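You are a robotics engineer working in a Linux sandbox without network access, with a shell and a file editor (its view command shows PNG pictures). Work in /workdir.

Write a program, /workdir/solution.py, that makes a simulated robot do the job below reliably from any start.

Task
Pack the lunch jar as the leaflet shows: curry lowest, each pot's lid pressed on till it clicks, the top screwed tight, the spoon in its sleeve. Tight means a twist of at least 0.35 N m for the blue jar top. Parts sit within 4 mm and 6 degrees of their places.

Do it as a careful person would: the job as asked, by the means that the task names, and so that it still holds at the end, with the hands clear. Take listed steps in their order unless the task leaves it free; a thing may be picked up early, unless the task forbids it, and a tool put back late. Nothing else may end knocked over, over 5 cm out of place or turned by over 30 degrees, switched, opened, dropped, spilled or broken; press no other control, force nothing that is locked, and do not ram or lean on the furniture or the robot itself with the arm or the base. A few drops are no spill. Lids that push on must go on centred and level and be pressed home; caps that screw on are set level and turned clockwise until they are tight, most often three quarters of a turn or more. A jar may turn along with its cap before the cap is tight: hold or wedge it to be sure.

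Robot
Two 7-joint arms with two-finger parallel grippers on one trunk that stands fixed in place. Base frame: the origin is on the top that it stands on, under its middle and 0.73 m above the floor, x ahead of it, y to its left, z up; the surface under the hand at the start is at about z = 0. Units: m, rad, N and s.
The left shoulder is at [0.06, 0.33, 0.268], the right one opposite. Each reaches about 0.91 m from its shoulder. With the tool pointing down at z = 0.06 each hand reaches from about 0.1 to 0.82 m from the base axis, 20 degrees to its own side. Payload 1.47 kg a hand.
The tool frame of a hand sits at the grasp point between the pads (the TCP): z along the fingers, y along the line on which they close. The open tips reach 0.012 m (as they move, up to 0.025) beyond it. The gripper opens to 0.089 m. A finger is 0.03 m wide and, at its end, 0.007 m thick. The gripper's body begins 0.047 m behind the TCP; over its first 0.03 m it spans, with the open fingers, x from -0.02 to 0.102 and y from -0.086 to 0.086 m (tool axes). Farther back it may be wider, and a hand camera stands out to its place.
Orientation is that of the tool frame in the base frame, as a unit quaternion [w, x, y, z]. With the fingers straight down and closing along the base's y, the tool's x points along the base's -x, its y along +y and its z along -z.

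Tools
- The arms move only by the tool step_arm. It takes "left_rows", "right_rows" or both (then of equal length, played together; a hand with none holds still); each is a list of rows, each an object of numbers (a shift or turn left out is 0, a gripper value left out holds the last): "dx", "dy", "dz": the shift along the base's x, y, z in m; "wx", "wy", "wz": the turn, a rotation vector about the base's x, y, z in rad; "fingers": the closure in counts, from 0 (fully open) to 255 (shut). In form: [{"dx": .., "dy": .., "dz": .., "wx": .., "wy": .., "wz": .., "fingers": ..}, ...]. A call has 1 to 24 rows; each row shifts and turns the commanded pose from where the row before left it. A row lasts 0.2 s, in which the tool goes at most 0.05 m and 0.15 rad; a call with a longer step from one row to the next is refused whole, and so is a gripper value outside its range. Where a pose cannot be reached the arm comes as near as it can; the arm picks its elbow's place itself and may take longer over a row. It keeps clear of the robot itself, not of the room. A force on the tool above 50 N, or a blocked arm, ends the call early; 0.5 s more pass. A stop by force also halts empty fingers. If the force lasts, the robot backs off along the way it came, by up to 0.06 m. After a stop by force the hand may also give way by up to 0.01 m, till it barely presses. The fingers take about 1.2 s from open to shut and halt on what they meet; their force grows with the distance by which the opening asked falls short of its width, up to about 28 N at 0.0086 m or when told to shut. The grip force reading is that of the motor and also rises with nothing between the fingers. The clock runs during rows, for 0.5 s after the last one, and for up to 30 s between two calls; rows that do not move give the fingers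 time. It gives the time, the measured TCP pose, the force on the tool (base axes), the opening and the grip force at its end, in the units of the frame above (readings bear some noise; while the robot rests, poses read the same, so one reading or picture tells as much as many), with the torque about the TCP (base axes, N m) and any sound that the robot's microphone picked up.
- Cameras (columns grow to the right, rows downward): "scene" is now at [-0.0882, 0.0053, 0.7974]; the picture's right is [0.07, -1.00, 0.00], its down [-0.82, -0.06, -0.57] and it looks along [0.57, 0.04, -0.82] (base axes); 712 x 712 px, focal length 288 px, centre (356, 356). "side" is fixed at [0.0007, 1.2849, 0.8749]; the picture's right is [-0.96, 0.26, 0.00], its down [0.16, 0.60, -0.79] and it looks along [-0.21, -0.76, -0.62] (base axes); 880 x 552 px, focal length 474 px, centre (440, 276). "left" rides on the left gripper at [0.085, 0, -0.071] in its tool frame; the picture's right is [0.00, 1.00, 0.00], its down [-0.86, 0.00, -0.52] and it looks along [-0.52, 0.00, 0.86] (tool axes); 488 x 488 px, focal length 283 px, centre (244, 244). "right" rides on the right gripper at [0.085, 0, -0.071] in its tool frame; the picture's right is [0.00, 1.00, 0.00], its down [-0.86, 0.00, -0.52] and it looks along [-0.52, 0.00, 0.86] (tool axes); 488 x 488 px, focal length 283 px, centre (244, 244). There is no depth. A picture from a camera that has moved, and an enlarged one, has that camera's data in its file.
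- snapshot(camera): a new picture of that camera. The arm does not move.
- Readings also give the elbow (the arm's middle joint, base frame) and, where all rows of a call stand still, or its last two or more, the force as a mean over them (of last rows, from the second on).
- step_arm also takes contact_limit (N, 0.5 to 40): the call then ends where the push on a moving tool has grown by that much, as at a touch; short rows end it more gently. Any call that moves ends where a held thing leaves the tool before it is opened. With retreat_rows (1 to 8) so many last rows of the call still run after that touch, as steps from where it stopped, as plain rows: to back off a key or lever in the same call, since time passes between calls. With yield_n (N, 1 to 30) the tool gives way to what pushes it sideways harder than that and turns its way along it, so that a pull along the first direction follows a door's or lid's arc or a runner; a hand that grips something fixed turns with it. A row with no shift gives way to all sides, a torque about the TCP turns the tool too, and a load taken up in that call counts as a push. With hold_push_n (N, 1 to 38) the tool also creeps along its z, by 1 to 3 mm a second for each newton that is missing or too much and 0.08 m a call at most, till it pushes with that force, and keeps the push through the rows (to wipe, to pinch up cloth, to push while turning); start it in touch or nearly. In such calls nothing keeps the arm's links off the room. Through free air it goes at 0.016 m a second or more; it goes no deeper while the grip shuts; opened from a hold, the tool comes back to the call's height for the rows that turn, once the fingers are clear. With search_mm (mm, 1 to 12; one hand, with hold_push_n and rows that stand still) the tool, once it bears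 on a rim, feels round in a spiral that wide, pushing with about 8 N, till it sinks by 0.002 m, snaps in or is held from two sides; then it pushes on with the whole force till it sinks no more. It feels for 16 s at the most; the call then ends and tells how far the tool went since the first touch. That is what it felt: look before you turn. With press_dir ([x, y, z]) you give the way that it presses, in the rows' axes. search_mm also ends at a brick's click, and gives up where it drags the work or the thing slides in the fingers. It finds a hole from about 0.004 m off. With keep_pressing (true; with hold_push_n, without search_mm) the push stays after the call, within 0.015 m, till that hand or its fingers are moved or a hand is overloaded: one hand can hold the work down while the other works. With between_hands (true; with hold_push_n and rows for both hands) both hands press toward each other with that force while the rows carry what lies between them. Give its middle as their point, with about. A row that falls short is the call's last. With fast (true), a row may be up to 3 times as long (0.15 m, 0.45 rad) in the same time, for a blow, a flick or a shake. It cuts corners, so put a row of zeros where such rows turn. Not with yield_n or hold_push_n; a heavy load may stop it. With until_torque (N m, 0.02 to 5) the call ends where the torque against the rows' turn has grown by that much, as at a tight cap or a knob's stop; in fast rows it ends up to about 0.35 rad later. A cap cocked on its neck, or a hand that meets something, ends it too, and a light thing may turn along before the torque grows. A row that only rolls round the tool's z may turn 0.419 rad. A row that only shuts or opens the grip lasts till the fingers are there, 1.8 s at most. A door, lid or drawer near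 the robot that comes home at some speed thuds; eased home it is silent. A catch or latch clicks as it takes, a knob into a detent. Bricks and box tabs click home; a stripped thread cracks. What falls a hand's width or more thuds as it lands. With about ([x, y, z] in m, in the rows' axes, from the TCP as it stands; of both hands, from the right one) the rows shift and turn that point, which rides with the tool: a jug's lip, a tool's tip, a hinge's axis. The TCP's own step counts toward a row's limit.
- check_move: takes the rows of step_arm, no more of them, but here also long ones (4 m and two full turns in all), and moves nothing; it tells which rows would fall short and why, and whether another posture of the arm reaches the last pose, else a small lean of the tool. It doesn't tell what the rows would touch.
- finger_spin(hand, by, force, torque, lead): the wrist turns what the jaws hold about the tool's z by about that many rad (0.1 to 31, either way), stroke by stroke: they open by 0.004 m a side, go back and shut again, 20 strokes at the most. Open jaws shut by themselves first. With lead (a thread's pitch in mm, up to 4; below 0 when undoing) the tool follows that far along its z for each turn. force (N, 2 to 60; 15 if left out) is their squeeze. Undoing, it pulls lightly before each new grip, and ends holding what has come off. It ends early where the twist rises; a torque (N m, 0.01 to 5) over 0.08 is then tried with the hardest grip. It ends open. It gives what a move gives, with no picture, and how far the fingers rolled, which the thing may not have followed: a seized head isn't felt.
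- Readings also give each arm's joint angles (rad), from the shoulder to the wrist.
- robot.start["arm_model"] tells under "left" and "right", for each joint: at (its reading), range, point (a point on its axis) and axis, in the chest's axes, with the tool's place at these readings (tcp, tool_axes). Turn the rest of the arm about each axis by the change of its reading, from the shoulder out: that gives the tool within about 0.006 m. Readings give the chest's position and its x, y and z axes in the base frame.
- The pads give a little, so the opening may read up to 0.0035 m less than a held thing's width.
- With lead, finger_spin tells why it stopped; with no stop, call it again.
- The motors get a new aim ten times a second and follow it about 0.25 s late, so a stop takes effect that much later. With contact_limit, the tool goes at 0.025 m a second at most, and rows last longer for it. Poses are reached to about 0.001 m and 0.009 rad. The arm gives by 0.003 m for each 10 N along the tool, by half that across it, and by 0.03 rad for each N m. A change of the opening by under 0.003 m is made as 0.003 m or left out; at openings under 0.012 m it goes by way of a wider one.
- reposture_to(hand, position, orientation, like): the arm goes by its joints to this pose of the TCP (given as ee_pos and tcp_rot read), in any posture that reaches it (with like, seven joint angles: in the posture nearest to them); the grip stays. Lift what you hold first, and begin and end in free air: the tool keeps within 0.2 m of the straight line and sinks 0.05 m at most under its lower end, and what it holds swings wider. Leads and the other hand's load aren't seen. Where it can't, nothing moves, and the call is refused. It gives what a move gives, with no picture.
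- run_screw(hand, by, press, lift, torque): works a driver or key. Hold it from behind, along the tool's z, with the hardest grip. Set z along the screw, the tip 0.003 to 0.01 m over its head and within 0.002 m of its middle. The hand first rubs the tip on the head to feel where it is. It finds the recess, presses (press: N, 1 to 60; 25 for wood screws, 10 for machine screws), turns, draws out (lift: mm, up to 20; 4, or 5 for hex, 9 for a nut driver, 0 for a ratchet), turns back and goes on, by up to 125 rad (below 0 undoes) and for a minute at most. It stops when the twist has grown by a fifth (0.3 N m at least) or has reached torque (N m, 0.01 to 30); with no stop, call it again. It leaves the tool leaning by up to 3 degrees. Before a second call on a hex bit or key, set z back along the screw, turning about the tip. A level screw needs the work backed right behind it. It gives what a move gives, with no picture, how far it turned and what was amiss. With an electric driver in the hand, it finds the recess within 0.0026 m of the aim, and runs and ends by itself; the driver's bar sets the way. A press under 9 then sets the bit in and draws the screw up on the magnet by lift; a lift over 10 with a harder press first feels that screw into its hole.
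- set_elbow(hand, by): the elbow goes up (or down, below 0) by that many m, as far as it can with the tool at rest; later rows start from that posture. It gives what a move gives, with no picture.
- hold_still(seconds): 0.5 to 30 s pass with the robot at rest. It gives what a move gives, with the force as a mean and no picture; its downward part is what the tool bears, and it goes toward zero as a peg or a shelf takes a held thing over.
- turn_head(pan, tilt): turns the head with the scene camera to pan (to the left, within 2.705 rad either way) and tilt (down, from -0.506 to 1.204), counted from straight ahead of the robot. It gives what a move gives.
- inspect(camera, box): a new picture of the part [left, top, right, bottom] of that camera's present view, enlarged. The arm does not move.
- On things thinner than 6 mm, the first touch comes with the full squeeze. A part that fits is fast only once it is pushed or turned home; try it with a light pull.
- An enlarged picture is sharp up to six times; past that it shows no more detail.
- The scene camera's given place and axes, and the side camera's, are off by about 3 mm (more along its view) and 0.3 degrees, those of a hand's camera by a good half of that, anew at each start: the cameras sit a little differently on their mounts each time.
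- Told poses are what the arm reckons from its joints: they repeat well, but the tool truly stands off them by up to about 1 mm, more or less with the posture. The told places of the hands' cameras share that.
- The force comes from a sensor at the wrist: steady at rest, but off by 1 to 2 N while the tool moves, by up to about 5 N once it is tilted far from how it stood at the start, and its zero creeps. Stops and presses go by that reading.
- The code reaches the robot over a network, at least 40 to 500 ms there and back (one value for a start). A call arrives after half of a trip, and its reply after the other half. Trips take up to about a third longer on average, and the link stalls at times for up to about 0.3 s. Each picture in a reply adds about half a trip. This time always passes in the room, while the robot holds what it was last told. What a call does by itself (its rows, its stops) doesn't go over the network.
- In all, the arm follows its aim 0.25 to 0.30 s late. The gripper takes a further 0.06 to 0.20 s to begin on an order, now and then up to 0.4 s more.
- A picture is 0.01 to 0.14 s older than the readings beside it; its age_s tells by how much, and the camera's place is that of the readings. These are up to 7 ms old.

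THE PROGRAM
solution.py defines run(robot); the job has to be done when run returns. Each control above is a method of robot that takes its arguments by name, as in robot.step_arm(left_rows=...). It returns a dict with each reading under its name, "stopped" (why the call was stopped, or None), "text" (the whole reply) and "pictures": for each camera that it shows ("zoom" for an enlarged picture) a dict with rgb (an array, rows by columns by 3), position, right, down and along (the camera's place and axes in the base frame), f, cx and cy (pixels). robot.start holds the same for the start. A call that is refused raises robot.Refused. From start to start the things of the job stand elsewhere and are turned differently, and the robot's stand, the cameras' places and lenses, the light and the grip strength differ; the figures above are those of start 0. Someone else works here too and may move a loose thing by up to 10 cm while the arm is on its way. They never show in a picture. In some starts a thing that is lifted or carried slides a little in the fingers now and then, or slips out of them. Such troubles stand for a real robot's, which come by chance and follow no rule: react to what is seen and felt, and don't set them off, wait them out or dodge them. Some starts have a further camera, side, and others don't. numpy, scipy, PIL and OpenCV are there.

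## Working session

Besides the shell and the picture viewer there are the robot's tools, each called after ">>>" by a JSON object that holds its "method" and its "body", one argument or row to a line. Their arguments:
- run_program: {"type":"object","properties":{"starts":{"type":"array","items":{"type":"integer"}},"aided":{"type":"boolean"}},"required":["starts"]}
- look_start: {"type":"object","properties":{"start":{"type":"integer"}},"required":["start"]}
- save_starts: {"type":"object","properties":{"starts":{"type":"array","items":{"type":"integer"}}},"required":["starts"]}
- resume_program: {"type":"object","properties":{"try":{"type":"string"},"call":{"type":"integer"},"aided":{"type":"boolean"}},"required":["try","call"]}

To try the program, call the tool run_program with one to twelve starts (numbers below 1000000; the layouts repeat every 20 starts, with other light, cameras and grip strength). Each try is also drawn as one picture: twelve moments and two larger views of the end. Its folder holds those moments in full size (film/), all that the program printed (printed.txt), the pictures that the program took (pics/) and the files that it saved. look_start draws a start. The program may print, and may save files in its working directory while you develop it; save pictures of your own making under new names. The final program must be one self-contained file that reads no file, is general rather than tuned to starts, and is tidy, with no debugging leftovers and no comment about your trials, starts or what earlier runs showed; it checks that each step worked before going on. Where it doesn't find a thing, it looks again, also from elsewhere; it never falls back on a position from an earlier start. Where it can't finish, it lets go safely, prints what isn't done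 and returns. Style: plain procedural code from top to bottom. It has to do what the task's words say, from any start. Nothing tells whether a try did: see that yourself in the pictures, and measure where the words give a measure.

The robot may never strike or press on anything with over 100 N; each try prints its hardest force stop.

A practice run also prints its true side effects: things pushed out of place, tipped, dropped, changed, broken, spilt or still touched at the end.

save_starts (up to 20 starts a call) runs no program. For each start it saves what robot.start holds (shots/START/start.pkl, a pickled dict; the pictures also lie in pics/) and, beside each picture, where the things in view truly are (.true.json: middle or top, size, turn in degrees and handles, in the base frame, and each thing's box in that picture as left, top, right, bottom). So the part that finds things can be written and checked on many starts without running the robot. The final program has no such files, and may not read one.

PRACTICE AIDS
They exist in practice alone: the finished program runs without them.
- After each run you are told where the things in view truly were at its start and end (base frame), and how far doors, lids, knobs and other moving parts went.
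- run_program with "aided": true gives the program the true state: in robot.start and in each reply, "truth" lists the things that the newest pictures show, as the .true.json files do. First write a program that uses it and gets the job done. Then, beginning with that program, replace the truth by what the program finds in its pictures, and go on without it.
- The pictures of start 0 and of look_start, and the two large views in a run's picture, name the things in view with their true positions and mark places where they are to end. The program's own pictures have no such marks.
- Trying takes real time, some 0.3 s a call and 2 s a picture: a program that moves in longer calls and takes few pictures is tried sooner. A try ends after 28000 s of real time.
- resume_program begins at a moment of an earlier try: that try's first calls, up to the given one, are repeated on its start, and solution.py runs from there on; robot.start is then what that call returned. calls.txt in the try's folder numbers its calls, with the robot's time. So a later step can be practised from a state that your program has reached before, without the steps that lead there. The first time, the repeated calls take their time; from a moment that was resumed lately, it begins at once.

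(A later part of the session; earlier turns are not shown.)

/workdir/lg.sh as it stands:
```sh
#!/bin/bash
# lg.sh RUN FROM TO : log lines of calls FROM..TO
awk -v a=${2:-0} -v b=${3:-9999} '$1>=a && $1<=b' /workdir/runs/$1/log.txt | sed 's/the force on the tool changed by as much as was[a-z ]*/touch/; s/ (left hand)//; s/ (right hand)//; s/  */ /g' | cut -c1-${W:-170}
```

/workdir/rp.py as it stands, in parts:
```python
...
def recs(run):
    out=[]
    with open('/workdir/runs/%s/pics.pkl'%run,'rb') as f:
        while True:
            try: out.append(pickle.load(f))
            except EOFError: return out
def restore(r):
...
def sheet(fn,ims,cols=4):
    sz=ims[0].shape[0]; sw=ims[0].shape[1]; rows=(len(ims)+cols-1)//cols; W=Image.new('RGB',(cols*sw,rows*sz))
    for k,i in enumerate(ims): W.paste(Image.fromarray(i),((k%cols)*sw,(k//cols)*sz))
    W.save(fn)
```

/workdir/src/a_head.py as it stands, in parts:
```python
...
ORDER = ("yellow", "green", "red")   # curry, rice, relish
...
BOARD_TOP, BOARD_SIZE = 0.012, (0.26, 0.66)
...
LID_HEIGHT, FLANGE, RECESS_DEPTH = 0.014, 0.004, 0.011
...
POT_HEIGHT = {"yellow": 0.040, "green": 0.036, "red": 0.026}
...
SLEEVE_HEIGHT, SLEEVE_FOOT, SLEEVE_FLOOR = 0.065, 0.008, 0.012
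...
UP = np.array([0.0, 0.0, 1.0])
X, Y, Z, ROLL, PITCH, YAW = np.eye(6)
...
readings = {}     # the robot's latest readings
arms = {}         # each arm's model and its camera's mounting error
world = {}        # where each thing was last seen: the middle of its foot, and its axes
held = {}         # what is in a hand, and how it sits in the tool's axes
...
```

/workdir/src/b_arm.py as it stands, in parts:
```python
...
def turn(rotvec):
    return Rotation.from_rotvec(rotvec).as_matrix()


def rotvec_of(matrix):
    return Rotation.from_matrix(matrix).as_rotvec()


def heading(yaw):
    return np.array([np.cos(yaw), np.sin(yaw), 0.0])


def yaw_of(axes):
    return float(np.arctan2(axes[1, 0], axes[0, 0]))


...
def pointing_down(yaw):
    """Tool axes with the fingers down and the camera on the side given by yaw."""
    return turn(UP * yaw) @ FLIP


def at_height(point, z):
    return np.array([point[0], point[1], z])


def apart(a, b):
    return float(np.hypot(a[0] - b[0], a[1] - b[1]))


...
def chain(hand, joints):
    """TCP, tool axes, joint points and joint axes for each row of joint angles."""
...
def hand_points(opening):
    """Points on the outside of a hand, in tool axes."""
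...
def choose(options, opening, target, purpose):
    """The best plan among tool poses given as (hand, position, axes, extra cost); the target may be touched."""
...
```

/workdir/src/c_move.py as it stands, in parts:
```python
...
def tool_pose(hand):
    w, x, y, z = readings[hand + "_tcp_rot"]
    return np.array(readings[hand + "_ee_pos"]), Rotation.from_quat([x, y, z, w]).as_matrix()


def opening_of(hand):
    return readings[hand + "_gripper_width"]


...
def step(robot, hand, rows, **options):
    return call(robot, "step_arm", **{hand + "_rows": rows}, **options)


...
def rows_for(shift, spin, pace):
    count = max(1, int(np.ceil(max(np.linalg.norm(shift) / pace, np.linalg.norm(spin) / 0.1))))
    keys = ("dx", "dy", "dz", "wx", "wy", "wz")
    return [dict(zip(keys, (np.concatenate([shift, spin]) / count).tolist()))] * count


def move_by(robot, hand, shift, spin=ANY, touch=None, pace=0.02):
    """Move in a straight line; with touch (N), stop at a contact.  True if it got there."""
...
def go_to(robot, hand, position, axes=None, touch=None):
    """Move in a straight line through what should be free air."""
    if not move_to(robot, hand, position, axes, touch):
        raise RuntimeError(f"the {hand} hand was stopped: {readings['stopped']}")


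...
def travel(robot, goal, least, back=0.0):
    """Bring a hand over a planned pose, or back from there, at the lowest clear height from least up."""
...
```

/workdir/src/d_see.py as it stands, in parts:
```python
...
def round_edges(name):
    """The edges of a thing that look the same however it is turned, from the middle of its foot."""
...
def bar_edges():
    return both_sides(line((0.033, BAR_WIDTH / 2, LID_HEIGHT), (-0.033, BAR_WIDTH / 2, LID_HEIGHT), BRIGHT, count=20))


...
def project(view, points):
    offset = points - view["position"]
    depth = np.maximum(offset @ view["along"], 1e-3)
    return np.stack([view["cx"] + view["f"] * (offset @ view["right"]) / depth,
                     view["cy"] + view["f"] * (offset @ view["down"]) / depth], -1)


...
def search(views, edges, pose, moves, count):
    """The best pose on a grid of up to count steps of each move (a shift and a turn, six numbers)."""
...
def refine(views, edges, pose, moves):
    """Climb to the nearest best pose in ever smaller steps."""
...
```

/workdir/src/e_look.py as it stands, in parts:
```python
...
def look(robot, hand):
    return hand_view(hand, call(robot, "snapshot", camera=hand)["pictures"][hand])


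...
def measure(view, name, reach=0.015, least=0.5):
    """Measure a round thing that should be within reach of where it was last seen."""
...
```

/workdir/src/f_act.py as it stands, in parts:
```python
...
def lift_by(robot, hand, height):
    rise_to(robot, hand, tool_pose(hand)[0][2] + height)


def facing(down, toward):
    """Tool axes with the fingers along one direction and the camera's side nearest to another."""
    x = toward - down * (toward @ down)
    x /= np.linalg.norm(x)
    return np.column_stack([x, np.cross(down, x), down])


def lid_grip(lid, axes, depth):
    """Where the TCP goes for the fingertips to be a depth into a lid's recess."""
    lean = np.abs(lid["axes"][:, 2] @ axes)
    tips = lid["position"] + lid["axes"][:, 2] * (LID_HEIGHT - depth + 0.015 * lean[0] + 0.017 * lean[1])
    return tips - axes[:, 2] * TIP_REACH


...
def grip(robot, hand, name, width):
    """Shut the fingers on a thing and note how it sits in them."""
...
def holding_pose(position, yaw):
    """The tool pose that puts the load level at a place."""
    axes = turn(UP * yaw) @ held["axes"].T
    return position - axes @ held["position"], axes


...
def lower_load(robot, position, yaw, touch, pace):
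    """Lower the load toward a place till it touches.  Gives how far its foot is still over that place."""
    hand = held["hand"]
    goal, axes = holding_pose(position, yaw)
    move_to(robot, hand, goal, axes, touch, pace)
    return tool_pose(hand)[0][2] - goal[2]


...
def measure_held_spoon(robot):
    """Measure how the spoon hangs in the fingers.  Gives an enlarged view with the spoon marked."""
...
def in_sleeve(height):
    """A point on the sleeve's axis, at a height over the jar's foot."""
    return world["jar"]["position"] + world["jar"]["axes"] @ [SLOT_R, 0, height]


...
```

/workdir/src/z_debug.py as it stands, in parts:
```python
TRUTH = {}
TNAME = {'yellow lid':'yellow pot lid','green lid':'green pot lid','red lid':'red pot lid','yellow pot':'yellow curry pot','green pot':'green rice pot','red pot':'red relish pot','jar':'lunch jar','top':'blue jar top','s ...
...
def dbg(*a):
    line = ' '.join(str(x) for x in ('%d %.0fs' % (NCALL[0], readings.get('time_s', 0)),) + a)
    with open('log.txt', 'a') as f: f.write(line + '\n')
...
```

```bash
cd /workdir && grep -B3 TROUBLE runs/029_start111/log.txt | cut -c1-170; echo; grep -B3 TROUBLE runs/029_start110/log.txt | cut -c1-190 | head -22
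```

```text
96 151s plan to press the green lid left 0.0 [ 0.39  0.03  0.    2.54  0.01  0.58 -0.14] tilt 0
100 154s measure green lid [0.4176 0.1825 0.0387] yaw -31.0 tilt 0.8 score 0.79 moved [-1.  -0.1 -1.8] | err [-0.3 -0.5 -0.3] true yaw 150 tilt 0
102 157s measure green lid [0.4177 0.1833 0.0392] yaw -29.9 tilt 1.1 score 0.42 moved [0.1 0.7 0.6] | err [-0.1  0.3  0.2] true yaw 150 tilt 0
102 157s TROUBLE the green lid is not where it was
--
108 163s found red pot [ 0.2891 -0.0875  0.012 ] yaw 0.0 tilt 0.0 score 0.83 | err [ 2.1 -2.5  0. ] true yaw -90 tilt 0
108 163s plan to press the green lid right 1.7 [ 0.95  0.7   0.    1.52 -0.    0.92  1.49] tilt 0
111 168s measure green lid [0.418  0.1833 0.0393] yaw -29.3 tilt 0.2 score 0.43 moved [-4.7  4.1  0.6] | err [0.  0.3 0.3] true yaw 150 tilt 0
111 168s TROUBLE the green lid is not where it was
--
125 191s plan to lift the green pot left 0.4 [ 0.39  0.02  0.    2.54 -0.    0.58 -0.14] tilt 0
130 200s measure green lid [0.4178 0.1836 0.0377] yaw -30.8 tilt 0.9 score 0.81 moved [-0.1  0.7 -1.9] | err [-0.1 -0.4 -0.3] true yaw 150 tilt 0
132 203s measure green lid [0.4176 0.1839 0.0378] yaw -30.3 tilt 1.1 score 0.45 moved [-0.3  0.3  0.2] | err [-0.3 -0.1 -0.2] true yaw 150 tilt 0
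132 203s TROUBLE the green lid is not where it was

184 404s plan to lift the top right 0.1 [ 0.4   0.02  0.    2.53  0.    0.59 -0.64] tilt 0
187 411s measure top [ 0.4175 -0.1762  0.0143] yaw 0.0 tilt 0.0 score 0.99 moved [-1.6  0.8  2.3] | err [ 0.5 -0.2  1.8] true yaw -89 tilt 0
189 415s measure top [ 0.4175 -0.1763  0.0138] yaw 0.0 tilt 0.0 score 1.01 moved [-0.  -0.1 -0.4] | err [ 0.5 -0.3  1.3] true yaw -89 tilt 0
192 422s TROUBLE the top slipped from the fingers
--
208 450s load top 1.00 [ 0.1  0.3 60.4] tilt [0.3 0.1] w 0.0475 | err [0.4 0.1 1.9] true yaw -88 tilt 0
208 450s plan to place the top right 0.1 [ 0.8  -0.15  0.    2.38 -0.    0.91 -0.25] tilt 0
209 454s    step_arm ['heard: thud', 'stopped in row 7 (right hand): the held thing left the tool; the commanded pose '] [0.4173, -0.1763, 0.2355] [0.7, 0.5, 0.1] 0.0099
209 454s TROUBLE the top slipped from the fingers
--
308 679s sleeve [ 0.3414 -0.0402  0.012 ] yaw -89.0 tilt 0.0 score 0.58 | err [-0.6 -0.2 -0. ] true yaw -90 tilt 0
310 685s    step_arm ['stopped in row 4 (right hand): the force on the tool changed by as much as was a'] [0.3428, -0.1064, 0.189] [1.0, -0.1, 1.0] 0.0307
311 695s    step_arm ['stopped in row 4 (right hand): it sank and bears again, or is held from two side'] [0.3414, -0.1047, 0.184] [0.8, 0.6, 1.0] 0.0073
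311 695s TROUBLE the spoon slipped from the fingers
--
322 712s plan over the jar right 0.9 [ 1.44 -0.25 -0.6   2.29 -0.16  1.06 -2.75] tilt 0
324 718s sleeve [ 0.3421 -0.0406  0.012 ] yaw -88.8 tilt 0.0 score 0.49 | err [ 0.1 -0.6 -0. ] true yaw -90 tilt 0
327 728s spoon [ 0.3459 -0.1127  0.012 ] yaw -89.1 tilt 0.0 score 0.17 | err [175.9 287.3  73. ] true yaw 16 tilt 89
327 728s TROUBLE the spoon is not in its stand
--
333 738s plan over the jar left 0.4 [ 0.92  0.    0.    2.08 -0.    1.06 -0.63] tilt 0
335 741s sleeve [ 0.3421 -0.0399  0.012 ] yaw -89.6 tilt 0.0 score 0.56 | err [ 0.1  0.1 -0. ] true yaw -90 tilt 0
```

```bash
cd /workdir && ./lg.sh 029_start110 286 312; ./lg.sh 029_start110 209 222;  cat > t23.py <<'EOF'
import rp
from rp import *
rp.dbg=lambda *a:None
ims=[]
for run,ns in (('029_start111',(100,102,111,132)),('029_start110',(302,305,308,327))):
    for r in recs(run):
        if r['n'] in ns:
            v=restore(r); ims.append(cv2.resize(r['pic']['rgb'][...,:3].astype('u1'),(400,400),interpolation=cv2.INTER_AREA))
sheet('/tmp/a.png',ims,4)
EOF
python t23.py
```

```text
288 621s load spoon 0.63 [-11. -0.7 111.6] tilt [0.3 0.4] w 0.0337 | err [-0.4 -0.8 0.3] true yaw -89 tilt 2
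288 621s sleeve [ 0.3417 -0.0402 0.012 ] yaw -89.0 tilt 0.0 score 0.56 | err [-0.3 -0.2 -0. ] true yaw -90 tilt 0
291 624s load spoon 0.63 [-10.7 -0.1 111.6] tilt [0.5 0.4] w 0.0337 | err [-0.5 0.2 0.1] true yaw -89 tilt 0
291 624s sleeve [ 0.3416 -0.0401 0.012 ] yaw -89.0 tilt 0.0 score 0.58 | err [-0.4 -0.1 -0. ] true yaw -90 tilt 0
293 629s step_arm ['stopped in row 5: touch'] [0.3431, -0.1094, 0.1898] [0.6, 0.2, 0.5] 0.0337
294 647s spoon short 0.0528
298 650s load spoon 0.40 [ -8. -0. 108.] tilt [ 0.2 -0.1] w 0.032 | err [-0.2 -2.3 3.1] true yaw -106 tilt 1
298 650s sleeve [ 0.3415 -0.0398 0.012 ] yaw -89.0 tilt 0.0 score 0.56 | err [-0.5 0.2 -0. ] true yaw -90 tilt 0
301 653s load spoon 0.40 [ -9.1 -0. 111. ] tilt [ 1.1 -0.2] w 0.032 | err [-0. -1.3 0.6] true yaw -106 tilt 1
301 653s sleeve [ 0.3415 -0.0397 0.012 ] yaw -89.0 tilt 0.0 score 0.61 | err [-0.5 0.3 -0. ] true yaw -90 tilt 0
303 658s step_arm ['stopped in row 5: touch'] [0.3423, -0.1069, 0.1891] [0.7, 0.5, 1.4] 0.032
304 676s spoon short 0.0537
308 679s load spoon 0.38 [ -6.4 0.1 109.6] tilt [-0. -0.3] w 0.0307 | err [-0.1 -3. 1.1] true yaw -110 tilt 2
308 679s sleeve [ 0.3414 -0.0402 0.012 ] yaw -89.0 tilt 0.0 score 0.58 | err [-0.6 -0.2 -0. ] true yaw -90 tilt 0
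310 685s step_arm ['stopped in row 4: touch'] [0.3428, -0.1064, 0.189] [1.0, -0.1, 1.0] 0.0307
311 695s step_arm ['stopped in row 4: it sank and bears again, or is held from two side'] [0.3414, -0.1047, 0.184] [0.8, 0.6, 1.0] 0.0073
311 695s TROUBLE the spoon slipped from the fingers
209 454s step_arm ['heard: thud', 'stopped in row 7: the held thing left the tool; the commanded pose '] [0.4173, -0.1763, 0.2355] [0.7, 0.5, 0.1] 0.0099
209 454s TROUBLE the top slipped from the fingers
214 459s found top [ 0.4147 -0.1774 0.012 ] yaw 0.0 tilt 0.0 score 1.12 | err [ 2.7 -0.4 -0.5] true yaw -91 tilt 0
214 459s found red lid [ 0.3431 -0.0416 0.1211] yaw -86.9 tilt 1.2 score 1.07 | err [ 0.2 -0.6 0.1] true yaw -87 tilt 0
214 459s plan to lift the top right 0.5 [0.41 0.01 0. 2.54 0. 0.59 0.41] tilt 0
217 466s measure top [ 0.4128 -0.177 0.0141] yaw 0.0 tilt 0.0 score 0.95 moved [-1.8 0.4 2.1] | err [ 0.8 -0. 1.6] true yaw -91 tilt 0
219 470s measure top [ 0.4127 -0.177 0.0134] yaw 0.0 tilt 0.0 score 0.95 moved [-0.1 0. -0.7] | err [ 0.7 -0. 0.9] true yaw -91 tilt 0
```

View /tmp/a.png

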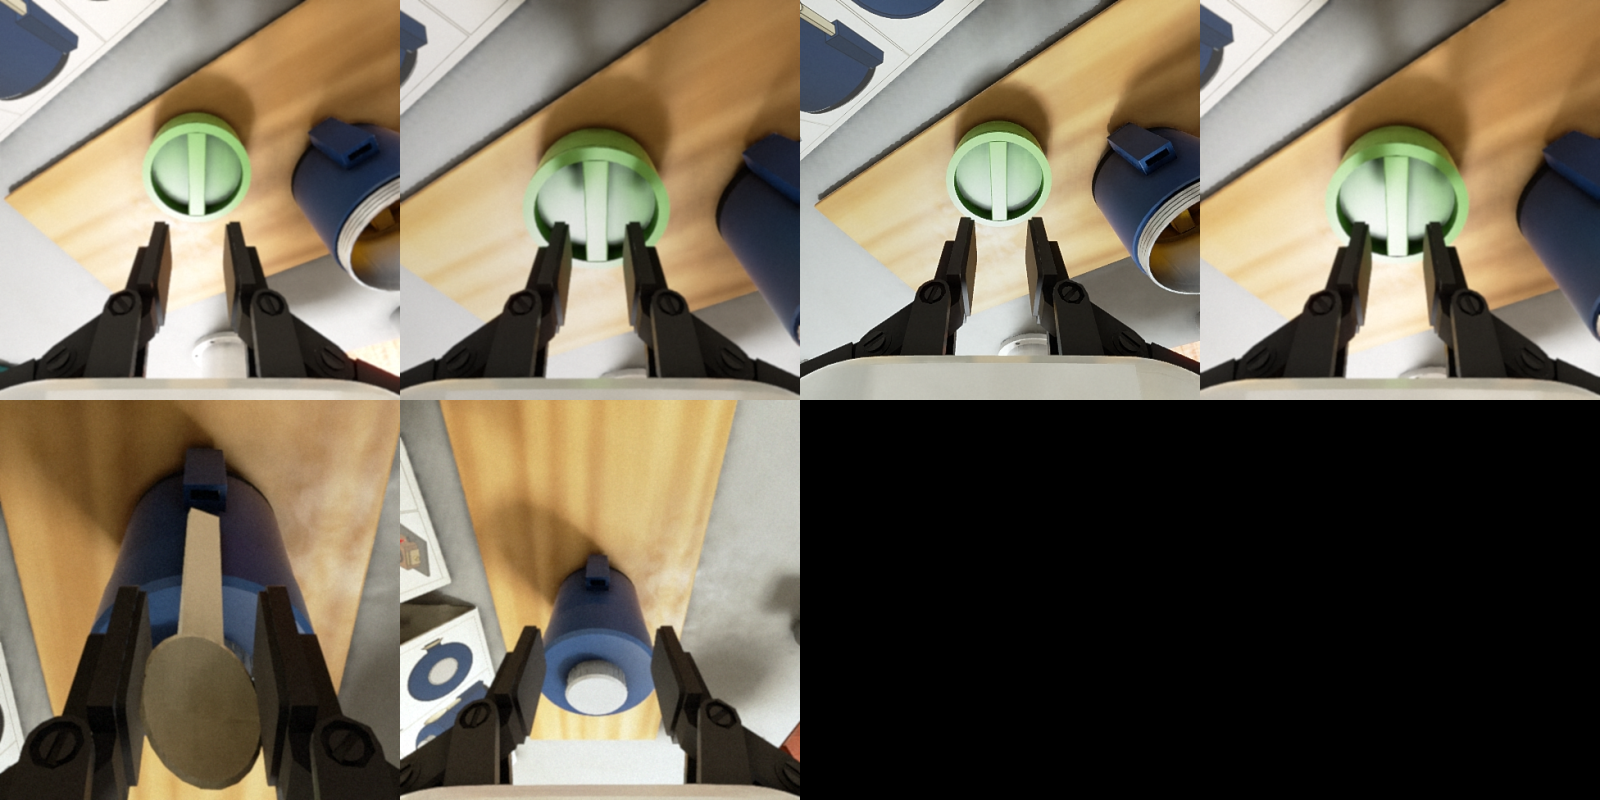

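```bash
cd /workdir
cat > stats.py <<'EOF'
import re,sys,glob,collections,numpy as np
G=collections.defaultdict(list)
for pat in sys.argv[1:]:
  for f in glob.glob('runs/%s*/log.txt'%pat):
    for l in open(f):
        w=l.split(); m=re.search(r'err \[([^\]]*)\]',l)
        if not m or len(w)<4: continue
        e=np.array(m.group(1).split(),float)
        s=re.search(r'score ([\d.]+)',l) or re.search(r'load \D+([\d.]+)',l)
        kind=w[2]+' '+next((k for k in ('lid','pot','top','jar','spoon') if k in w[3:5]),'')
        G[kind].append((float(s.group(1)),np.hypot(e[0],e[1]),f.split('/')[1]+':'+w[0]))
for k,v in sorted(G.items()):
    lim=9 if k.startswith('found') else 4
    good=sorted((s,n) for s,e,n in v if e<lim); bad=sorted(((s,n) for s,e,n in v if e>=lim),reverse=True)
    ge=[e for s,e,n in v if e<lim]
    print('%-14s n=%3d err rms %.1f max %.1f low:'%(k,len(good),np.sqrt(np.mean(np.square(ge))),max(ge)),' '.join('%.2f@%s'%g for g in good[:2]),'| wrong high:',' '.join('%.2f@%s'%g for g in bad[:2]))
EOF
python stats.py 026 029; grep -n -A3 "^27 " runs/029_start115/calls.txt | cut -c1-300; ./lg.sh 029_start115 45 52 | tail -5
```

```text
found jar      n= 24 err rms 4.9 max 8.3 low: 0.65@029_start113:5 0.66@026_start102:5 | wrong high: 
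found lid      n= 57 err rms 4.6 max 9.0 low: 0.44@029_start109:5 0.76@029_start109:7 | wrong high: 1.02@029_start113:97 1.01@029_start113:5
found pot      n= 48 err rms 4.1 max 7.9 low: 0.43@026_start102:5 0.47@029_start103:5 | wrong high: 0.78@029_start113:5 0.78@029_start113:161
found top      n= 30 err rms 3.9 max 6.2 low: 1.00@026_start114:275 1.01@029_start110:317 | wrong high: 1.05@029_start113:97 1.05@029_start113:5
load lid       n=217 err rms 0.9 max 2.1 low: 0.52@029_start111:85 0.55@029_start111:88 | wrong high: 
load spoon     n= 28 err rms 1.4 max 3.4 low: 0.38@029_start110:308 0.40@029_start110:298 | wrong high: 
load top       n= 41 err rms 0.8 max 1.8 low: 0.87@029_start110:229 0.88@029_start115:245 | wrong high: 0.38@026_start114:194
measure jar    n= 90 err rms 0.9 max 1.8 low: 0.47@029_start115:233 0.51@029_start115:231 | wrong high: 
measure lid    n=269 err rms 1.0 max 3.8 low: 0.41@029_start113:155 0.42@029_start111:102 | wrong high: 0.65@029_start104:76 0.57@029_start115:99
measure pot    n= 71 err rms 0.9 max 1.7 low: 0.46@026_start0:95 0.46@026_start114:147 | wrong high: 
measure top    n= 64 err rms 1.0 max 1.9 low: 0.91@029_start101:190 0.91@029_start103:189 | wrong high: 0.02@029_start109:209
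sleeve         n= 59 err rms 0.8 max 1.7 low: 0.35@026_start102:252 0.38@029_start110:320 | wrong high: 
spoon          n= 22 err rms 1.0 max 1.7 low: 0.29@026_start114:269 0.30@026_start112:282 | wrong high: 0.18@029_start110:338 0.17@029_start110:327
27:27 57.6 s step_arm
28-28 59.0 s step_arm
29-29 60.7 s step_arm
30-30 62.7 s step_arm
45 89s found red pot [ 0.2864 -0.1887 0.012 ] yaw 0.0 tilt 0.0 score 0.79 | err [-1.6 0.3 0. ] true yaw -88 tilt 0
45 89s found yellow pot [0.2809 0.0792 0.012 ] yaw 0.0 tilt 0.0 score 0.75 | err [-0.1 -1.8 0. ] true yaw -88 tilt 0
45 89s plan to lift the yellow lid right 4.4 [ 0.82 0.53 0.6 2.05 -0.98 0.73 -2.44] tilt 19
48 97s measure yellow lid [0.206 0.1906 0.0107] yaw 80.7 tilt 15.2 score 0.99 moved [-2.3 2. -1.3] | err [-0.8 -0.5 0.5] true yaw 81 tilt 15
50 101s measure yellow lid [0.2057 0.1909 0.0109] yaw 80.8 tilt 15.2 score 0.95 moved [-0.3 0.3 0.1] | err [-1.1 -0.1 0.6] true yaw 81 tilt 15
```

```bash
cd /workdir && ./lg.sh 029_start104 76 76;  ./lg.sh 029_start115 99 99; ./lg.sh 029_start113 150 156; cat > t24.py <<'EOF'
import rp
from rp import *
rp.dbg=lambda *a:None
# bar and ring scores on true lids and true pots in survey pictures
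res={'lid':[],'pot':[]}
for run in sorted(glob.glob('runs/02[69]_*')):
    for r in recs(run.split('/')[1]):
        if r['n']==5 or (r['n']>22 and r['camera']!='scene' and not r['held'] and r['n']%3==0 and r['pic']['f']<330):
            v=restore(r)
            for c in ORDER:
                for kind in ('lid','pot'):
                    t=TRUTH.get(TNAME[c+' '+kind])
                    if not t or c+' lid' in resting_on and kind=='pot' or c+' pot' in resting_on or t['tilt']>3: continue
                    z=t['centre'][2]-.007 if kind=='lid' else (BOARD_TOP if r['n']==5 else 0)
                    if z==0: continue
                    p=np.array([*t['centre'][:2],z])
                    if r['n']!=5 and np.abs(project(v,p)-244).max()>120: continue
                    if kind=='pot': # same place in the picture, at a lid's height
                        top=p+UP*POT_HEIGHT[c]; d=top-v['position']; p=v['position']+d*((BOARD_TOP+LID_HEIGHT-v['position'][2])/d[2])-UP*LID_HEIGHT
                    e=round_edges(c+' lid'); q=search([v],e,{'position':p,'axes':np.eye(3)},[.0015*X,.0015*Y],8); q=refine([v],e,q,[.001*X,.001*Y,.04*ROLL,.04*PITCH])
                    b=search([v],bar_edges(),q,[.03*YAW],53); b=refine([v],bar_edges(),b,[.015*YAW])
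                    res[kind].append((round(q['score'],2),round(b['score'],2),r['n']==5))
for k,v in res.items():
    for head in (True,False):
        a=np.array([x[:2] for x in v if x[2]==head])
        if len(a): print(k,'head' if head else 'hand',len(a),'ring',np.percentile(a[:,0],[0,5,50,95,100]),'bar',np.percentile(a[:,1],[0,5,50,95,100]))
EOF
python t24.py
```

```text
76 142s measure yellow lid [0.2638 0.0448 0.0468] yaw 89.3 tilt 6.9 score 0.65 moved [-0.9 -3.9 -3.2] | err [-0.9 -7. -3.3] true yaw 90 tilt 0
76 142s plan to lift the green lid left 0.8 [-0.03 -0.19 0. 2.9 0. 0.44 0.17] tilt 0
99 203s measure yellow lid [ 0.3136 -0.046 0.0466] yaw 91.8 tilt 7.3 score 0.57 moved [-0.4 -3.1 -3.4] | err [ 0. -4.8 -3.5] true yaw -89 tilt 0
99 203s plan to lift the green lid left 0.5 [ 0.26 -0.14 0. 2.85 -0. 0.44 0.37] tilt 0
150 253s measure green lid [0.2648 0.0517 0.0894] yaw -89.8 tilt 1.1 score 0.94 moved [ 0.2 -0.2 -0.6] | err [-0.3 0.6 -0.6] true yaw 90 tilt 0
150 253s plan to lift the red lid left 2.1 [ 1.12 0.6 0.2 1.79 -0.16 0.77 0.21] tilt 0
153 258s measure red lid [ 0.2227 -0.2301 0.0117] yaw -67.6 tilt 1.0 score 0.68 moved [ 7.2 -6. -0.3] | err [-0.2 0.8 -0.3] true yaw -68 tilt 0
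155 261s measure red lid [ 0.2228 -0.2304 0.0119] yaw -67.4 tilt 0.7 score 0.41 moved [ 0. -0.3 0.2] | err [-0.2 0.5 -0.1] true yaw -68 tilt 0
155 261s TROUBLE the red lid is not where it was
lid head 32 ring [0.43  0.725 0.84  0.92  0.97 ] bar [0.51   1.172  1.31   1.4745 1.5   ]
lid hand 77 ring [0.23 0.73 1.01 1.14 1.17] bar [0.    0.428 1.32  1.49  1.52 ]
pot head 36 ring [0.43   0.44   0.66   0.7325 0.75  ] bar [0.03   0.0775 0.15   0.32   0.33  ]
```

```bash
cd /workdir && cat > t25.py <<'EOF'
import rp
from rp import *
rp.dbg=lambda *a:None
R={r['n']:r for r in recs('029_start115')}
for n in (26,34,38,48,50):
    if n not in R: continue
    restore(R[n])
    j=np.array(readings['right_joint angles']); tcp,tool,pts,_=chain('right',j[None]); 
    print(n,j,tcp[0]); print(pts[0,2:].round(3).tolist())
for j in ([0.85,0.56,0.6,1.98,-0.91,0.82,.64],[0.82,0.53,0.6,2.05,-0.98,0.73,-2.44]):
    tcp,tool,pts,_=chain('right',np.array([j])); print(tcp[0],tool[0][:,2],pts[0,2:].round(3).tolist())
j=np.array(readings['left_joint angles']); print(chain('left',j[None])[2][0].round(3).tolist(), arms['right']['range'].tolist())
EOF
python t25.py; sed -n 24,36p runs/029_start115/calls.txt | tr '\n' ';'; grep -h "out of reach" runs/029_*/log.txt | cut -c1-150
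```

```text
26 [ 0.754  0.391  0.726  1.963 -0.726  0.953  0.487] [0.2    0.1889 0.1302]
[[0.142, -0.254, 0.539], [0.144, -0.203, 0.524], [0.145, 0.112, 0.371], [0.145, 0.112, 0.371], [0.153, 0.186, 0.272]]
34 [-0.003 -0.801  0.     1.302  0.003  1.698  0.346] [ 0.2272 -0.3298  0.7638]
[[-0.15, -0.33, 0.472], [-0.114, -0.33, 0.51], [-0.017, -0.33, 0.847], [-0.017, -0.33, 0.847], [0.106, -0.33, 0.852]]
38 [ 0.773  0.377  0.7    1.972 -0.71   0.937 -2.667] [0.1999 0.1883 0.1305]
[[0.137, -0.255, 0.541], [0.14, -0.205, 0.526], [0.144, 0.11, 0.37], [0.144, 0.11, 0.37], [0.153, 0.185, 0.273]]
48 [ 0.717  0.344  0.742  2.035 -0.749  0.859 -2.632] [0.1985 0.187  0.1315]
[[0.135, -0.265, 0.544], [0.139, -0.215, 0.531], [0.144, 0.096, 0.367], [0.144, 0.096, 0.367], [0.15, 0.175, 0.273]]
50 [ 0.791  0.459  0.674  2.063 -0.902  0.785 -2.48 ] [0.185  0.1853 0.0722]
[[0.151, -0.238, 0.531], [0.154, -0.189, 0.513], [0.141, 0.099, 0.312], [0.141, 0.099, 0.312], [0.137, 0.173, 0.213]]
[0.1996 0.1909 0.0433] [ 0.3173  0.0222 -0.9481] [[0.163, -0.213, 0.516], [0.165, -0.166, 0.493], [0.155, 0.118, 0.287], [0.155, 0.118, 0.287], [0.152, 0.188, 0.185]]
[0.2003 0.1857 0.0402] [ 0.3217  0.0805 -0.9434] [[0.161, -0.222, 0.521], [0.165, -0.174, 0.499], [0.159, 0.1, 0.28], [0.159, 0.1, 0.28], [0.152, 0.174, 0.181]]
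[[0.06, 0.33, 0.268], [0.06, 0.33, 0.268], [-0.15, 0.335, 0.472], [-0.114, 0.334, 0.51], [-0.016, 0.331, 0.847], [-0.016, 0.331, 0.847], [0.108, 0.33, 0.851]] [[-3.05433, 3.05433], [-2.02458, 2.05949], [-3.05433, 3.05433], [-0.05236, 3.15905], [-3.05433, 3.05433], [-1.65806, 3.10669], [-3.05433, 3.05433]]
24 52.6 s reposture_to;25 54.1 s step_arm;26 54.5 s snapshot;27 57.6 s step_arm;28 59.0 s step_arm;29 60.7 s step_arm;30 62.7 s step_arm;31 64.5 s step_arm;32 66.7 s reposture_to;33 68.3 s turn_head;34 68.9 s snapshot;35 69.6 s inspect;36 76.4 s reposture_to;27 58s TROUBLE the right hand was stopped: right hand out of reach, approached as far as the arm can
39 82s TROUBLE the right hand was stopped: right hand out of reach, approached as far as the arm can
```

```bash
cd /workdir && cat > /tmp/p.py <<'EOF'
def probe(robot):
    hand="right"; name="yellow lid"
    measure(look(robot,hand),name)
    axes = tool_pose(hand)[1]
    bar = world[name]["axes"][:, 0]
    axes = facing(axes[:, 2], bar * np.sign(bar @ axes[:, 0]))
    position = lid_grip(world[name], axes, 0.009)
    here, now = tool_pose(hand)
    for h in (.035,0):
        rows=rows_for(position-axes[:,2]*h-here, rotvec_of(axes@now.T), .02)
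        print(robot.check_move(right_rows=rows)["text"][:500])
    r=step(robot,hand,rows_for(position-axes[:,2]*.035-here, rotvec_of(axes@now.T), .02),contact_limit=6)
    print(r["text"][:200], position-axes[:,2]*.035, tool_pose(hand)[0], rotvec_of(axes@tool_pose(hand)[1].T))
EOF
python probe.py 029_start115 26 /tmp/p.py
```

```text
state from picture 26
```

>>> {"method": "resume_program", "body": {
  "try": "029_start115",
  "call": 26
}}

```text
start 115: the program ran to its end; ended at 60 s after 4 calls; force stops 0; side effects: none; picture: runs/030_start115/film.png
truly, at the start (base frame, m): lunch jar middle [0.314, -0.05, 0.064], turned -88.0 degrees; yellow curry pot middle [0.281, 0.081, 0.032], turned -88.0 degrees; green rice pot middle [0.446, 0.035, 0.03], turned 13.0 degrees; red relish pot middle [0.288, -0.189, 0.025], turned -88.0 degrees; lunch spoon middle [0.421, -0.305, 0.076], turned -88.0 degrees; yellow pot lid middle [0.205, 0.191, 0.017], turned 81.0 degrees; green pot lid middle [0.349, 0.255, 0.019], turned -174.0 degrees; red pot lid middle [0.253, -0.362, 0.019], turned -106.0 degrees; blue jar top middle [0.453, -0.124, 0.039], turned -168.0 degrees; beech board middle [0.349, -0.042, 0.021], turned -88.0 degrees; lunch jar leaflet middle [0.63, 0.182, 0.133], turned -89.0 degrees; hand mill leaflet middle [0.627, -0.27, 0.133], turned -90.0 degrees
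truly, at the end (base frame, m): lunch jar middle [0.314, -0.05, 0.064], turned -88.0 degrees; yellow curry pot middle [0.281, 0.081, 0.032], turned -88.0 degrees; green rice pot middle [0.446, 0.035, 0.03], turned 13.0 degrees; red relish pot middle [0.288, -0.189, 0.025], turned -88.0 degrees; lunch spoon middle [0.421, -0.305, 0.076], turned -88.0 degrees; yellow pot lid middle [0.205, 0.191, 0.017], turned 81.0 degrees; green pot lid middle [0.349, 0.255, 0.019], turned -174.0 degrees; red pot lid middle [0.253, -0.362, 0.019], turned -106.0 degrees; blue jar top middle [0.453, -0.124, 0.039], turned -168.0 degrees; beech board middle [0.349, -0.042, 0.021], turned -88.0 degrees; lunch jar leaflet middle [0.63, 0.182, 0.133], turned -89.0 degrees
right hand would fall short: row 3 (row 3: the arm would meet the other arm; short by 0.014 m and 0.0 rad; no clear posture reaches the last pose from here; it does with the tool turned by [0.035, 0.262, 0.017] rad about the base axes)
right hand would fall short: row 5 (row 5: the arm would meet the other arm; short by 0.018 m and 0.0 rad; no clear posture reaches the last pose from here; it does with the tool turned by [0.035, 0.262, 0.017] rad about the base axes)
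time_s: 59.4
left_ee_pos: [0.2282, 0.3294, 0.763]
left_tcp_rot: [0.383, 0.481, 0.75, 0.244]
left_wrist_force: [0.6, -0.5, 0.1]
left_torque: [0.06, 0.08, 0.06]
left_gripper_width: 0.0341
left_grasp_for [0.1861 0.1898 0.0733] [0.1901 0.1889 0.0875] [-0.0012  0.0016 -0.0047]
```

```bash
cd /workdir && cat > /tmp/p.py <<'EOF'
import re
def probe(robot):
    stand=arms["left"]["point"][0]
    for hand in ("right","left"):
      for ang in (-0.9,-0.4,0.1,0.6):
        start=at_height(stand+0.27*heading(ang),0.2)
        try:
            goal=choose([(hand,start,pointing_down(ang+k),0) for k in (0,)],0.028,"jar","p%d"%(ang*10))
            travel(robot,goal,0.2)
        except RuntimeError as e:
            dbg("B",hand,ang,e); continue
        here,now=tool_pose(hand)
        out=[]
        for z,lean,spin in ((.04,0,0),(.04,0,1.57),(.04,0,2.8),(.04,.27,0),(.04,-.2,0),(.13,0,0),(.13,.27,0)):
            spin*= -np.sign(readings[hand+"_joint angles"][6])*-1
            axes=turn(np.cross(UP,-heading(ang))*lean)@turn(UP*spin)@now
            a=at_height(here,z); b=at_height(stand+0.08*heading(ang),z)
            keys=("dx","dy","dz","wx","wy","wz")
            rows=[dict(zip(keys,np.concatenate([a-here,rotvec_of(axes@now.T)]).tolist()))]+[dict(zip(keys,((b-a)/23).tolist()))]*23
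            t=robot.check_move(**{hand+"_rows":rows})["text"]
            m=re.search(r"\(row (\d+): ([^;]*);",t)
            if not m: out.append(t[:60]); continue
            p=a+(b-a)*(int(m.group(1))-1.5)/23
            pts=p+hand_points(0.028)@axes.T
            out.append("%s r=%.3f gap=%.3f"%(m.group(2)[-10:],apart(p,stand),np.hypot(*(pts-stand)[:,:2].T).min()))
        dbg("B",hand,ang," | ".join(out))
EOF
python probe.py 029_start115 26 /tmp/p.py
```

```text
state from picture 26
```

>>> {"method": "resume_program", "body": {
  "try": "029_start115",
  "call": 26
}}

```text
start 115: the program ran to its end; ended at 97 s after 51 calls; force stops 0; side effects: none; picture: runs/031_start115/film.png
truly, at the start (base frame, m): lunch jar middle [0.314, -0.05, 0.064], turned -88.0 degrees; yellow curry pot middle [0.281, 0.081, 0.032], turned -88.0 degrees; green rice pot middle [0.446, 0.035, 0.03], turned 13.0 degrees; red relish pot middle [0.288, -0.189, 0.025], turned -88.0 degrees; lunch spoon middle [0.421, -0.305, 0.076], turned -88.0 degrees; yellow pot lid middle [0.205, 0.191, 0.017], turned 81.0 degrees; green pot lid middle [0.349, 0.255, 0.019], turned -174.0 degrees; red pot lid middle [0.253, -0.362, 0.019], turned -106.0 degrees; blue jar top middle [0.453, -0.124, 0.039], turned -168.0 degrees; beech board middle [0.349, -0.042, 0.021], turned -88.0 degrees; lunch jar leaflet middle [0.63, 0.182, 0.133], turned -89.0 degrees; hand mill leaflet middle [0.627, -0.27, 0.133], turned -90.0 degrees
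truly, at the end (base frame, m): lunch jar middle [0.314, -0.05, 0.064], turned -88.0 degrees; yellow curry pot middle [0.281, 0.081, 0.032], turned -88.0 degrees; green rice pot middle [0.446, 0.035, 0.03], turned 13.0 degrees; red relish pot middle [0.288, -0.189, 0.025], turned -88.0 degrees; lunch spoon middle [0.421, -0.305, 0.076], turned -88.0 degrees; yellow pot lid middle [0.205, 0.191, 0.017], turned 81.0 degrees; green pot lid middle [0.349, 0.255, 0.019], turned -174.0 degrees; red pot lid middle [0.253, -0.362, 0.019], turned -106.0 degrees; blue jar top middle [0.453, -0.124, 0.039], turned -168.0 degrees; teal t-shirt middle [0.171, 0.69, 0.022], its own corners (two of the hem, then the upper outer ends) [[0.121, 0.667, 0.003], [0.175, 0.696, 0.002], [0.204, 0.628, 0.001], [0.128, 0.805, 0.002]], the middle of its top edge [0.217, 0.725, 0.002], 22% lying open
```

```bash
cd /workdir && grep " B " runs/$(ls runs | tail -1)/log.txt | cut -c1-330
```

```text
28 60s B right -0.9  other arm r=0.134 gap=0.078 |  other arm r=0.142 gap=0.088 | bot's body r=0.167 gap=0.066 |  other arm r=0.200 gap=0.098 |  other arm r=0.101 gap=0.065 |  other arm r=0.151 gap=0.094 |  other arm r=0.176 gap=0.077
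29 66s B right -0.4 bot's body r=0.126 gap=0.070 | bot's body r=0.142 gap=0.088 | bot's body r=0.175 gap=0.074 |  other arm r=0.175 gap=0.077 | bot's body r=0.109 gap=0.073 |  other arm r=0.126 gap=0.070 |  other arm r=0.150 gap=0.058
29 66s B right 0.1 no hand has room p1
29 66s B right 0.6 no hand has room p6
32 78s B left -0.9  shoulder) r=0.167 gap=0.109 |  shoulder) r=0.167 gap=0.112 |  shoulder) r=0.167 gap=0.066 |  shoulder) r=0.233 gap=0.127 |  shoulder) r=0.117 gap=0.080 | bot's body r=0.126 gap=0.070 |  shoulder) r=0.200 gap=0.097
33 84s B left -0.4  shoulder) r=0.167 gap=0.110 |  shoulder) r=0.167 gap=0.112 |  shoulder) r=0.167 gap=0.066 |  shoulder) r=0.233 gap=0.128 |  shoulder) r=0.109 gap=0.072 | bot's body r=0.125 gap=0.070 |  shoulder) r=0.200 gap=0.098
34 89s B left 0.1  shoulder) r=0.167 gap=0.110 |  shoulder) r=0.167 gap=0.112 | bot's body r=0.200 gap=0.098 |  shoulder) r=0.233 gap=0.129 |  shoulder) r=0.117 gap=0.080 | bot's body r=0.126 gap=0.070 |  shoulder) r=0.200 gap=0.098
35 94s B left 0.6  shoulder) r=0.167 gap=0.109 |  shoulder) r=0.167 gap=0.112 |  shoulder) r=0.200 gap=0.098 |  shoulder) r=0.233 gap=0.128 |  shoulder) r=0.117 gap=0.080 | bot's body r=0.125 gap=0.070 |  shoulder) r=0.200 gap=0.097
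```

```bash
cd /workdir && for s in 101 103 104 109 111 113 115; do echo "== $s"; n=$(grep -m1 "to place the spoon" runs/029_start$s/log.txt | cut -d' ' -f1); W=125 ./lg.sh 029_start$s $((n)) 999 | grep -v "plan\|sleeve" | cut -d' ' -f3- ; done
```

```text
== 101
load spoon 0.47 [ -9.3 -1.1 113.5] tilt [-1.5 0.5] w 0.0336 | err [ 0.2 1.2 -1.1] true yaw -90 tilt 0
load spoon 0.53 [-12.6 -0.9 116.7] tilt [-0.5 0.6] w 0.0336 | err [ 3. 1.6 -4.2] true yaw -164 tilt 2
step_arm ['stopped in row 11: touch'] [0.2764, -0.0786, 0.1896] [0.3, 0.4, 0.1] 0.0336
spoon short -0.0013
spoon short -0.0002
== 103
load spoon 0.47 [-12.3 0.5 111.8] tilt [ 0.6 -0.1] w 0.0335 | err [0.9 0.1 0.4] true yaw -90 tilt 0
load spoon 0.66 [-11.7 0.7 111.7] tilt [ 0.1 -0.2] w 0.0335 | err [0.1 0.2 0.5] true yaw -92 tilt 0
spoon short 0.0443
step_arm ['stopped in row 15: touch'] [0.3123, -0.02, 0.1359] [-0.1, -0.1, 0.4] 0.0335
spoon short 0.0002
== 104
load spoon 0.46 [-10.8 1.1 111.7] tilt [ 0.1 -0.1] w 0.0337 | err [-0.8 0.1 0.1] true yaw -90 tilt 0
load spoon 0.68 [ -9.4 0.5 111.6] tilt [-0.3 -0.2] w 0.0337 | err [-0.7 -0.4 0.8] true yaw -92 tilt 0
step_arm ['stopped in row 6: touch'] [0.2623, -0.019, 0.1887] [0.5, 0.1, 0.3] 0.0337
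spoon short 0.0078
spoon short 0.0005
== 109
load spoon 0.47 [-11.7 0.4 113. ] tilt [-0.2 -0.2] w 0.0334 | err [ 0.1 1.6 -0.4] true yaw -90 tilt 0
load spoon 0.69 [-11.2 0.3 112.6] tilt [-0.3 -0.2] w 0.0334 | err [0.2 1.4 0.2] true yaw -91 tilt 0
spoon short 0.0446
step_arm ['stopped in row 15: touch'] [0.2625, 0.0284, 0.1365] [0.2, -0.2, -0.1] 0.0334
spoon short -0.0001
== 111
load spoon 0.48 [-12.5 0.1 111.9] tilt [ 0.4 -0. ] w 0.0336 | err [0.4 0.7 0.4] true yaw -90 tilt 0
load spoon 0.63 [-12.1 0.6 111.8] tilt [ 0.3 -0.2] w 0.0336 | err [-0.9 -0.6 0.4] true yaw 10 tilt 0
spoon short 0.0456
step_arm ['stopped in row 16: touch'] [0.4007, 0.076, 0.1363] [0.6, 0.7, -0.4] 0.0336
spoon short 0.0004
== 113
load spoon 0.48 [ -9.2 0.3 113.3] tilt [-1.4 0.1] w 0.0336 | err [-0.4 1.6 -1.3] true yaw -90 tilt 0
load spoon 0.69 [-11.2 0. 111.9] tilt [0.2 0.1] w 0.0336 | err [-0.2 1.1 -0.4] true yaw -91 tilt 2
step_arm ['stopped in row 7: touch'] [0.2635, -0.0179, 0.1886] [-0.2, 0.1, -0.3] 0.0336
spoon short 0.0029
step_arm ['stopped in row 1: touch'] [0.2633, -0.0176, 0.1361] [-0.4, -0.1, 0.8] 0.0336
spoon short 0.0002
== 115
load spoon 0.45 [ -9. 0.9 114.6] tilt [-2.2 -0.1] w 0.0335 | err [-0. 1. -0.8] true yaw -88 tilt 0
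load spoon 0.63 [-10.5 0.5 112.6] tilt [ 0. -0.1] w 0.0335 | err [-0.4 -0.5 0.5] true yaw -90 tilt 2
load spoon 0.63 [-10.5 0.5 112.5] tilt [-0.1 -0.1] w 0.0335 | err [-0.6 -0.5 1. ] true yaw -90 tilt 0
step_arm ['stopped in row 5: touch'] [0.3148, -0.1116, 0.1905] [-0.6, 0.0, -0.2] 0.0335
spoon short 0.009
step_arm ['stopped in row 4: touch'] [0.3151, -0.1122, 0.1369] [-0.7, 0.2, 0.1] 0.0335
spoon short 0.0004
```

```bash
cd /workdir && cat > /tmp/p.py <<'EOF'
def tip(hand):
    p, a = tool_pose(hand)
    return ((p + a @ held["position"] - in_sleeve(SLEEVE_HEIGHT)) @ world["jar"]["axes"] * 1000).round(1)
def state(robot, hand, tag):
    look(robot, hand); t = TRUTH["lunch spoon"]
    dbg(tag, tip(hand), "w", opening_of(hand), t["yaw"], t["tilt"], t["centre"], readings[hand + "_wrist_force"])
def probe(robot):
    hand = held["hand"]; yaw = yaw_of(world["jar"]["axes"])
    state(robot, hand, "start")
    for k in range(3):
        go_to(robot, hand, *holding_pose(in_sleeve(SLEEVE_HEIGHT + 0.022), yaw), touch=3)
        measure_held_spoon(robot)
        lower_load(robot, in_sleeve(SLEEVE_HEIGHT + 0.004) + world["jar"]["axes"] @ [-0.0014 * k, 0.001 * k, 0], yaw, 2, 0.003)
        ok = move_by(robot, hand, -UP * 0.012, touch=1.5, pace=0.001)
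        state(robot, hand, "touch")
        if not ok:
            r = step(robot, hand, [{}] * 4, hold_push_n=2, search_mm=3)
            dbg([l for l in r["text"].split("\n") if "touch" in l or "search" in l])
            state(robot, hand, "search")
        lift_by(robot, hand, 0.018 - tip(hand)[2] / 1000)
EOF
python probe.py 029_start110 291 /tmp/p.py
```

```text
state from picture 291
```

>>> {"method": "resume_program", "body": {
  "try": "029_start110",
  "call": 291,
  "aided": true
}}

```text
start 110: the program crashed; ended at 703 s after 26 calls; force stops 0; side effects: jar spoon is still touched; picture: runs/032_start110/film.png
truly, at the start (base frame, m): lunch jar middle [0.343, -0.048, 0.064], turned -87.0 degrees; yellow curry pot middle [0.283, 0.092, 0.032], turned -89.0 degrees; green rice pot middle [0.413, 0.094, 0.03], turned -89.0 degrees; red relish pot middle [0.287, -0.178, 0.025], turned -89.0 degrees; lunch spoon middle [0.419, -0.296, 0.076], turned -89.0 degrees; yellow pot lid middle [0.282, 0.217, 0.019], turned -89.0 degrees; green pot lid middle [0.432, 0.249, 0.019], turned 108.0 degrees; red pot lid middle [0.216, -0.301, 0.017], turned -121.0 degrees; blue jar top middle [0.417, -0.176, 0.039], turned -89.0 degrees; lunch jar leaflet middle [0.611, 0.186, 0.133], turned -92.0 degrees; beech board middle [0.35, -0.032, 0.021], turned -89.0 degrees; hand mill leaflet middle [0.627, -0.27, 0.133], turned -90.0 degrees
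truly, at the end (base frame, m): lunch jar middle [0.342, -0.047, 0.064], turned -90.0 degrees; yellow curry pot middle [0.342, -0.041, 0.04], turned 146.0 degrees; green rice pot middle [0.342, -0.041, 0.083], turned -156.0 degrees; red relish pot middle [0.343, -0.04, 0.118], turned 29.0 degrees; lunch spoon middle [0.347, -0.107, 0.13], turned -172.0 degrees; yellow pot lid middle [0.342, -0.041, 0.058], turned 90.0 degrees; green pot lid middle [0.342, -0.041, 0.098], turned 90.0 degrees; red pot lid middle [0.343, -0.04, 0.128], turned -90.0 degrees; blue jar top middle [0.342, -0.04, 0.131], turned -59.0 degrees; beech board middle [0.35, -0.032, 0.021], turned -89.0 degrees; hand mill leaflet middle [0.627, -0.27, 0.133], turned -90.0 degrees; lunch jar leaflet middle [0.611, 0.186, 0.133], turned -92.0 degrees
Traceback (most recent call last):
  File "solution.py", line 1331, in run
    probe(robot)
    ~~~~~^^^^^^^
  File "solution.py", line 1348, in probe
    r = step(robot, hand, [{}] * 4, hold_push_n=2, search_mm=3)
  File "solution.py", line 335, in step
    return call(robot, "step_arm", **{hand + "_rows": rows}, **options)
  File "solution.py", line 310, in call
    check_grip()
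    ~~~~~~~~~~^^
  File "solution.py", line 331, in check_grip
    raise RuntimeError(f"the {name} slipped from the fingers")
RuntimeError: the spoon slipped from the fingers
```

```bash
cd /workdir && W=200 ./lg.sh $(ls runs | tail -1) | grep -v step_arm
```

```text
292 625s start [ 0.5 1.4 22.2] w 0.0337 -89.0 0 [0.344, -0.1, 0.163] [1.0, 0.2, 0.1]
295 627s load spoon 0.63 [-10.9 -0.7 111.7] tilt [0.3 0.4] w 0.0337 | err [ 0.3 -0.6 0.2] true yaw -89 tilt 0
298 633s touch [-0.4 0. -0. ] w 0.0323 -104.0 1 [0.343, -0.099, 0.141] [0.6, -0.2, 0.5]
299 651s ['the right tool went since the first touch: [0.0019, -0.0012, 0.0]']
300 651s search [-0.1 2.3 -0.2] w 0.032 -107.0 1 [0.345, -0.1, 0.141] [1.3, 0.5, 2.7]
304 654s load spoon 0.39 [ -8.9 0.6 108.3] tilt [ 0.7 -0.6] w 0.032 | err [-0.2 -2.3 3.4] true yaw -106 tilt 1
307 660s touch [-0.9 0.5 3.9] w 0.032 -106.0 1 [0.344, -0.096, 0.142] [0.5, 0.4, 1.2]
308 678s ['the right tool went since the first touch: [-0.0007, 0.0026, -0.0002]']
309 678s search [-3.4 -0.5 3.5] w 0.0314 -108.0 6 [0.342, -0.096, 0.142] [0.4, 0.0, 1.3]
313 681s load spoon 0.38 [ -0.3 3.4 106.1] tilt [-2.5 -2.3] w 0.0314 | err [-0.3 -3.7 4.7] true yaw -109 tilt 5
316 687s touch [-0.4 1.3 5.5] w 0.0304 -110.0 5 [0.344, -0.095, 0.142] [0.6, 0.4, 0.8]
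```

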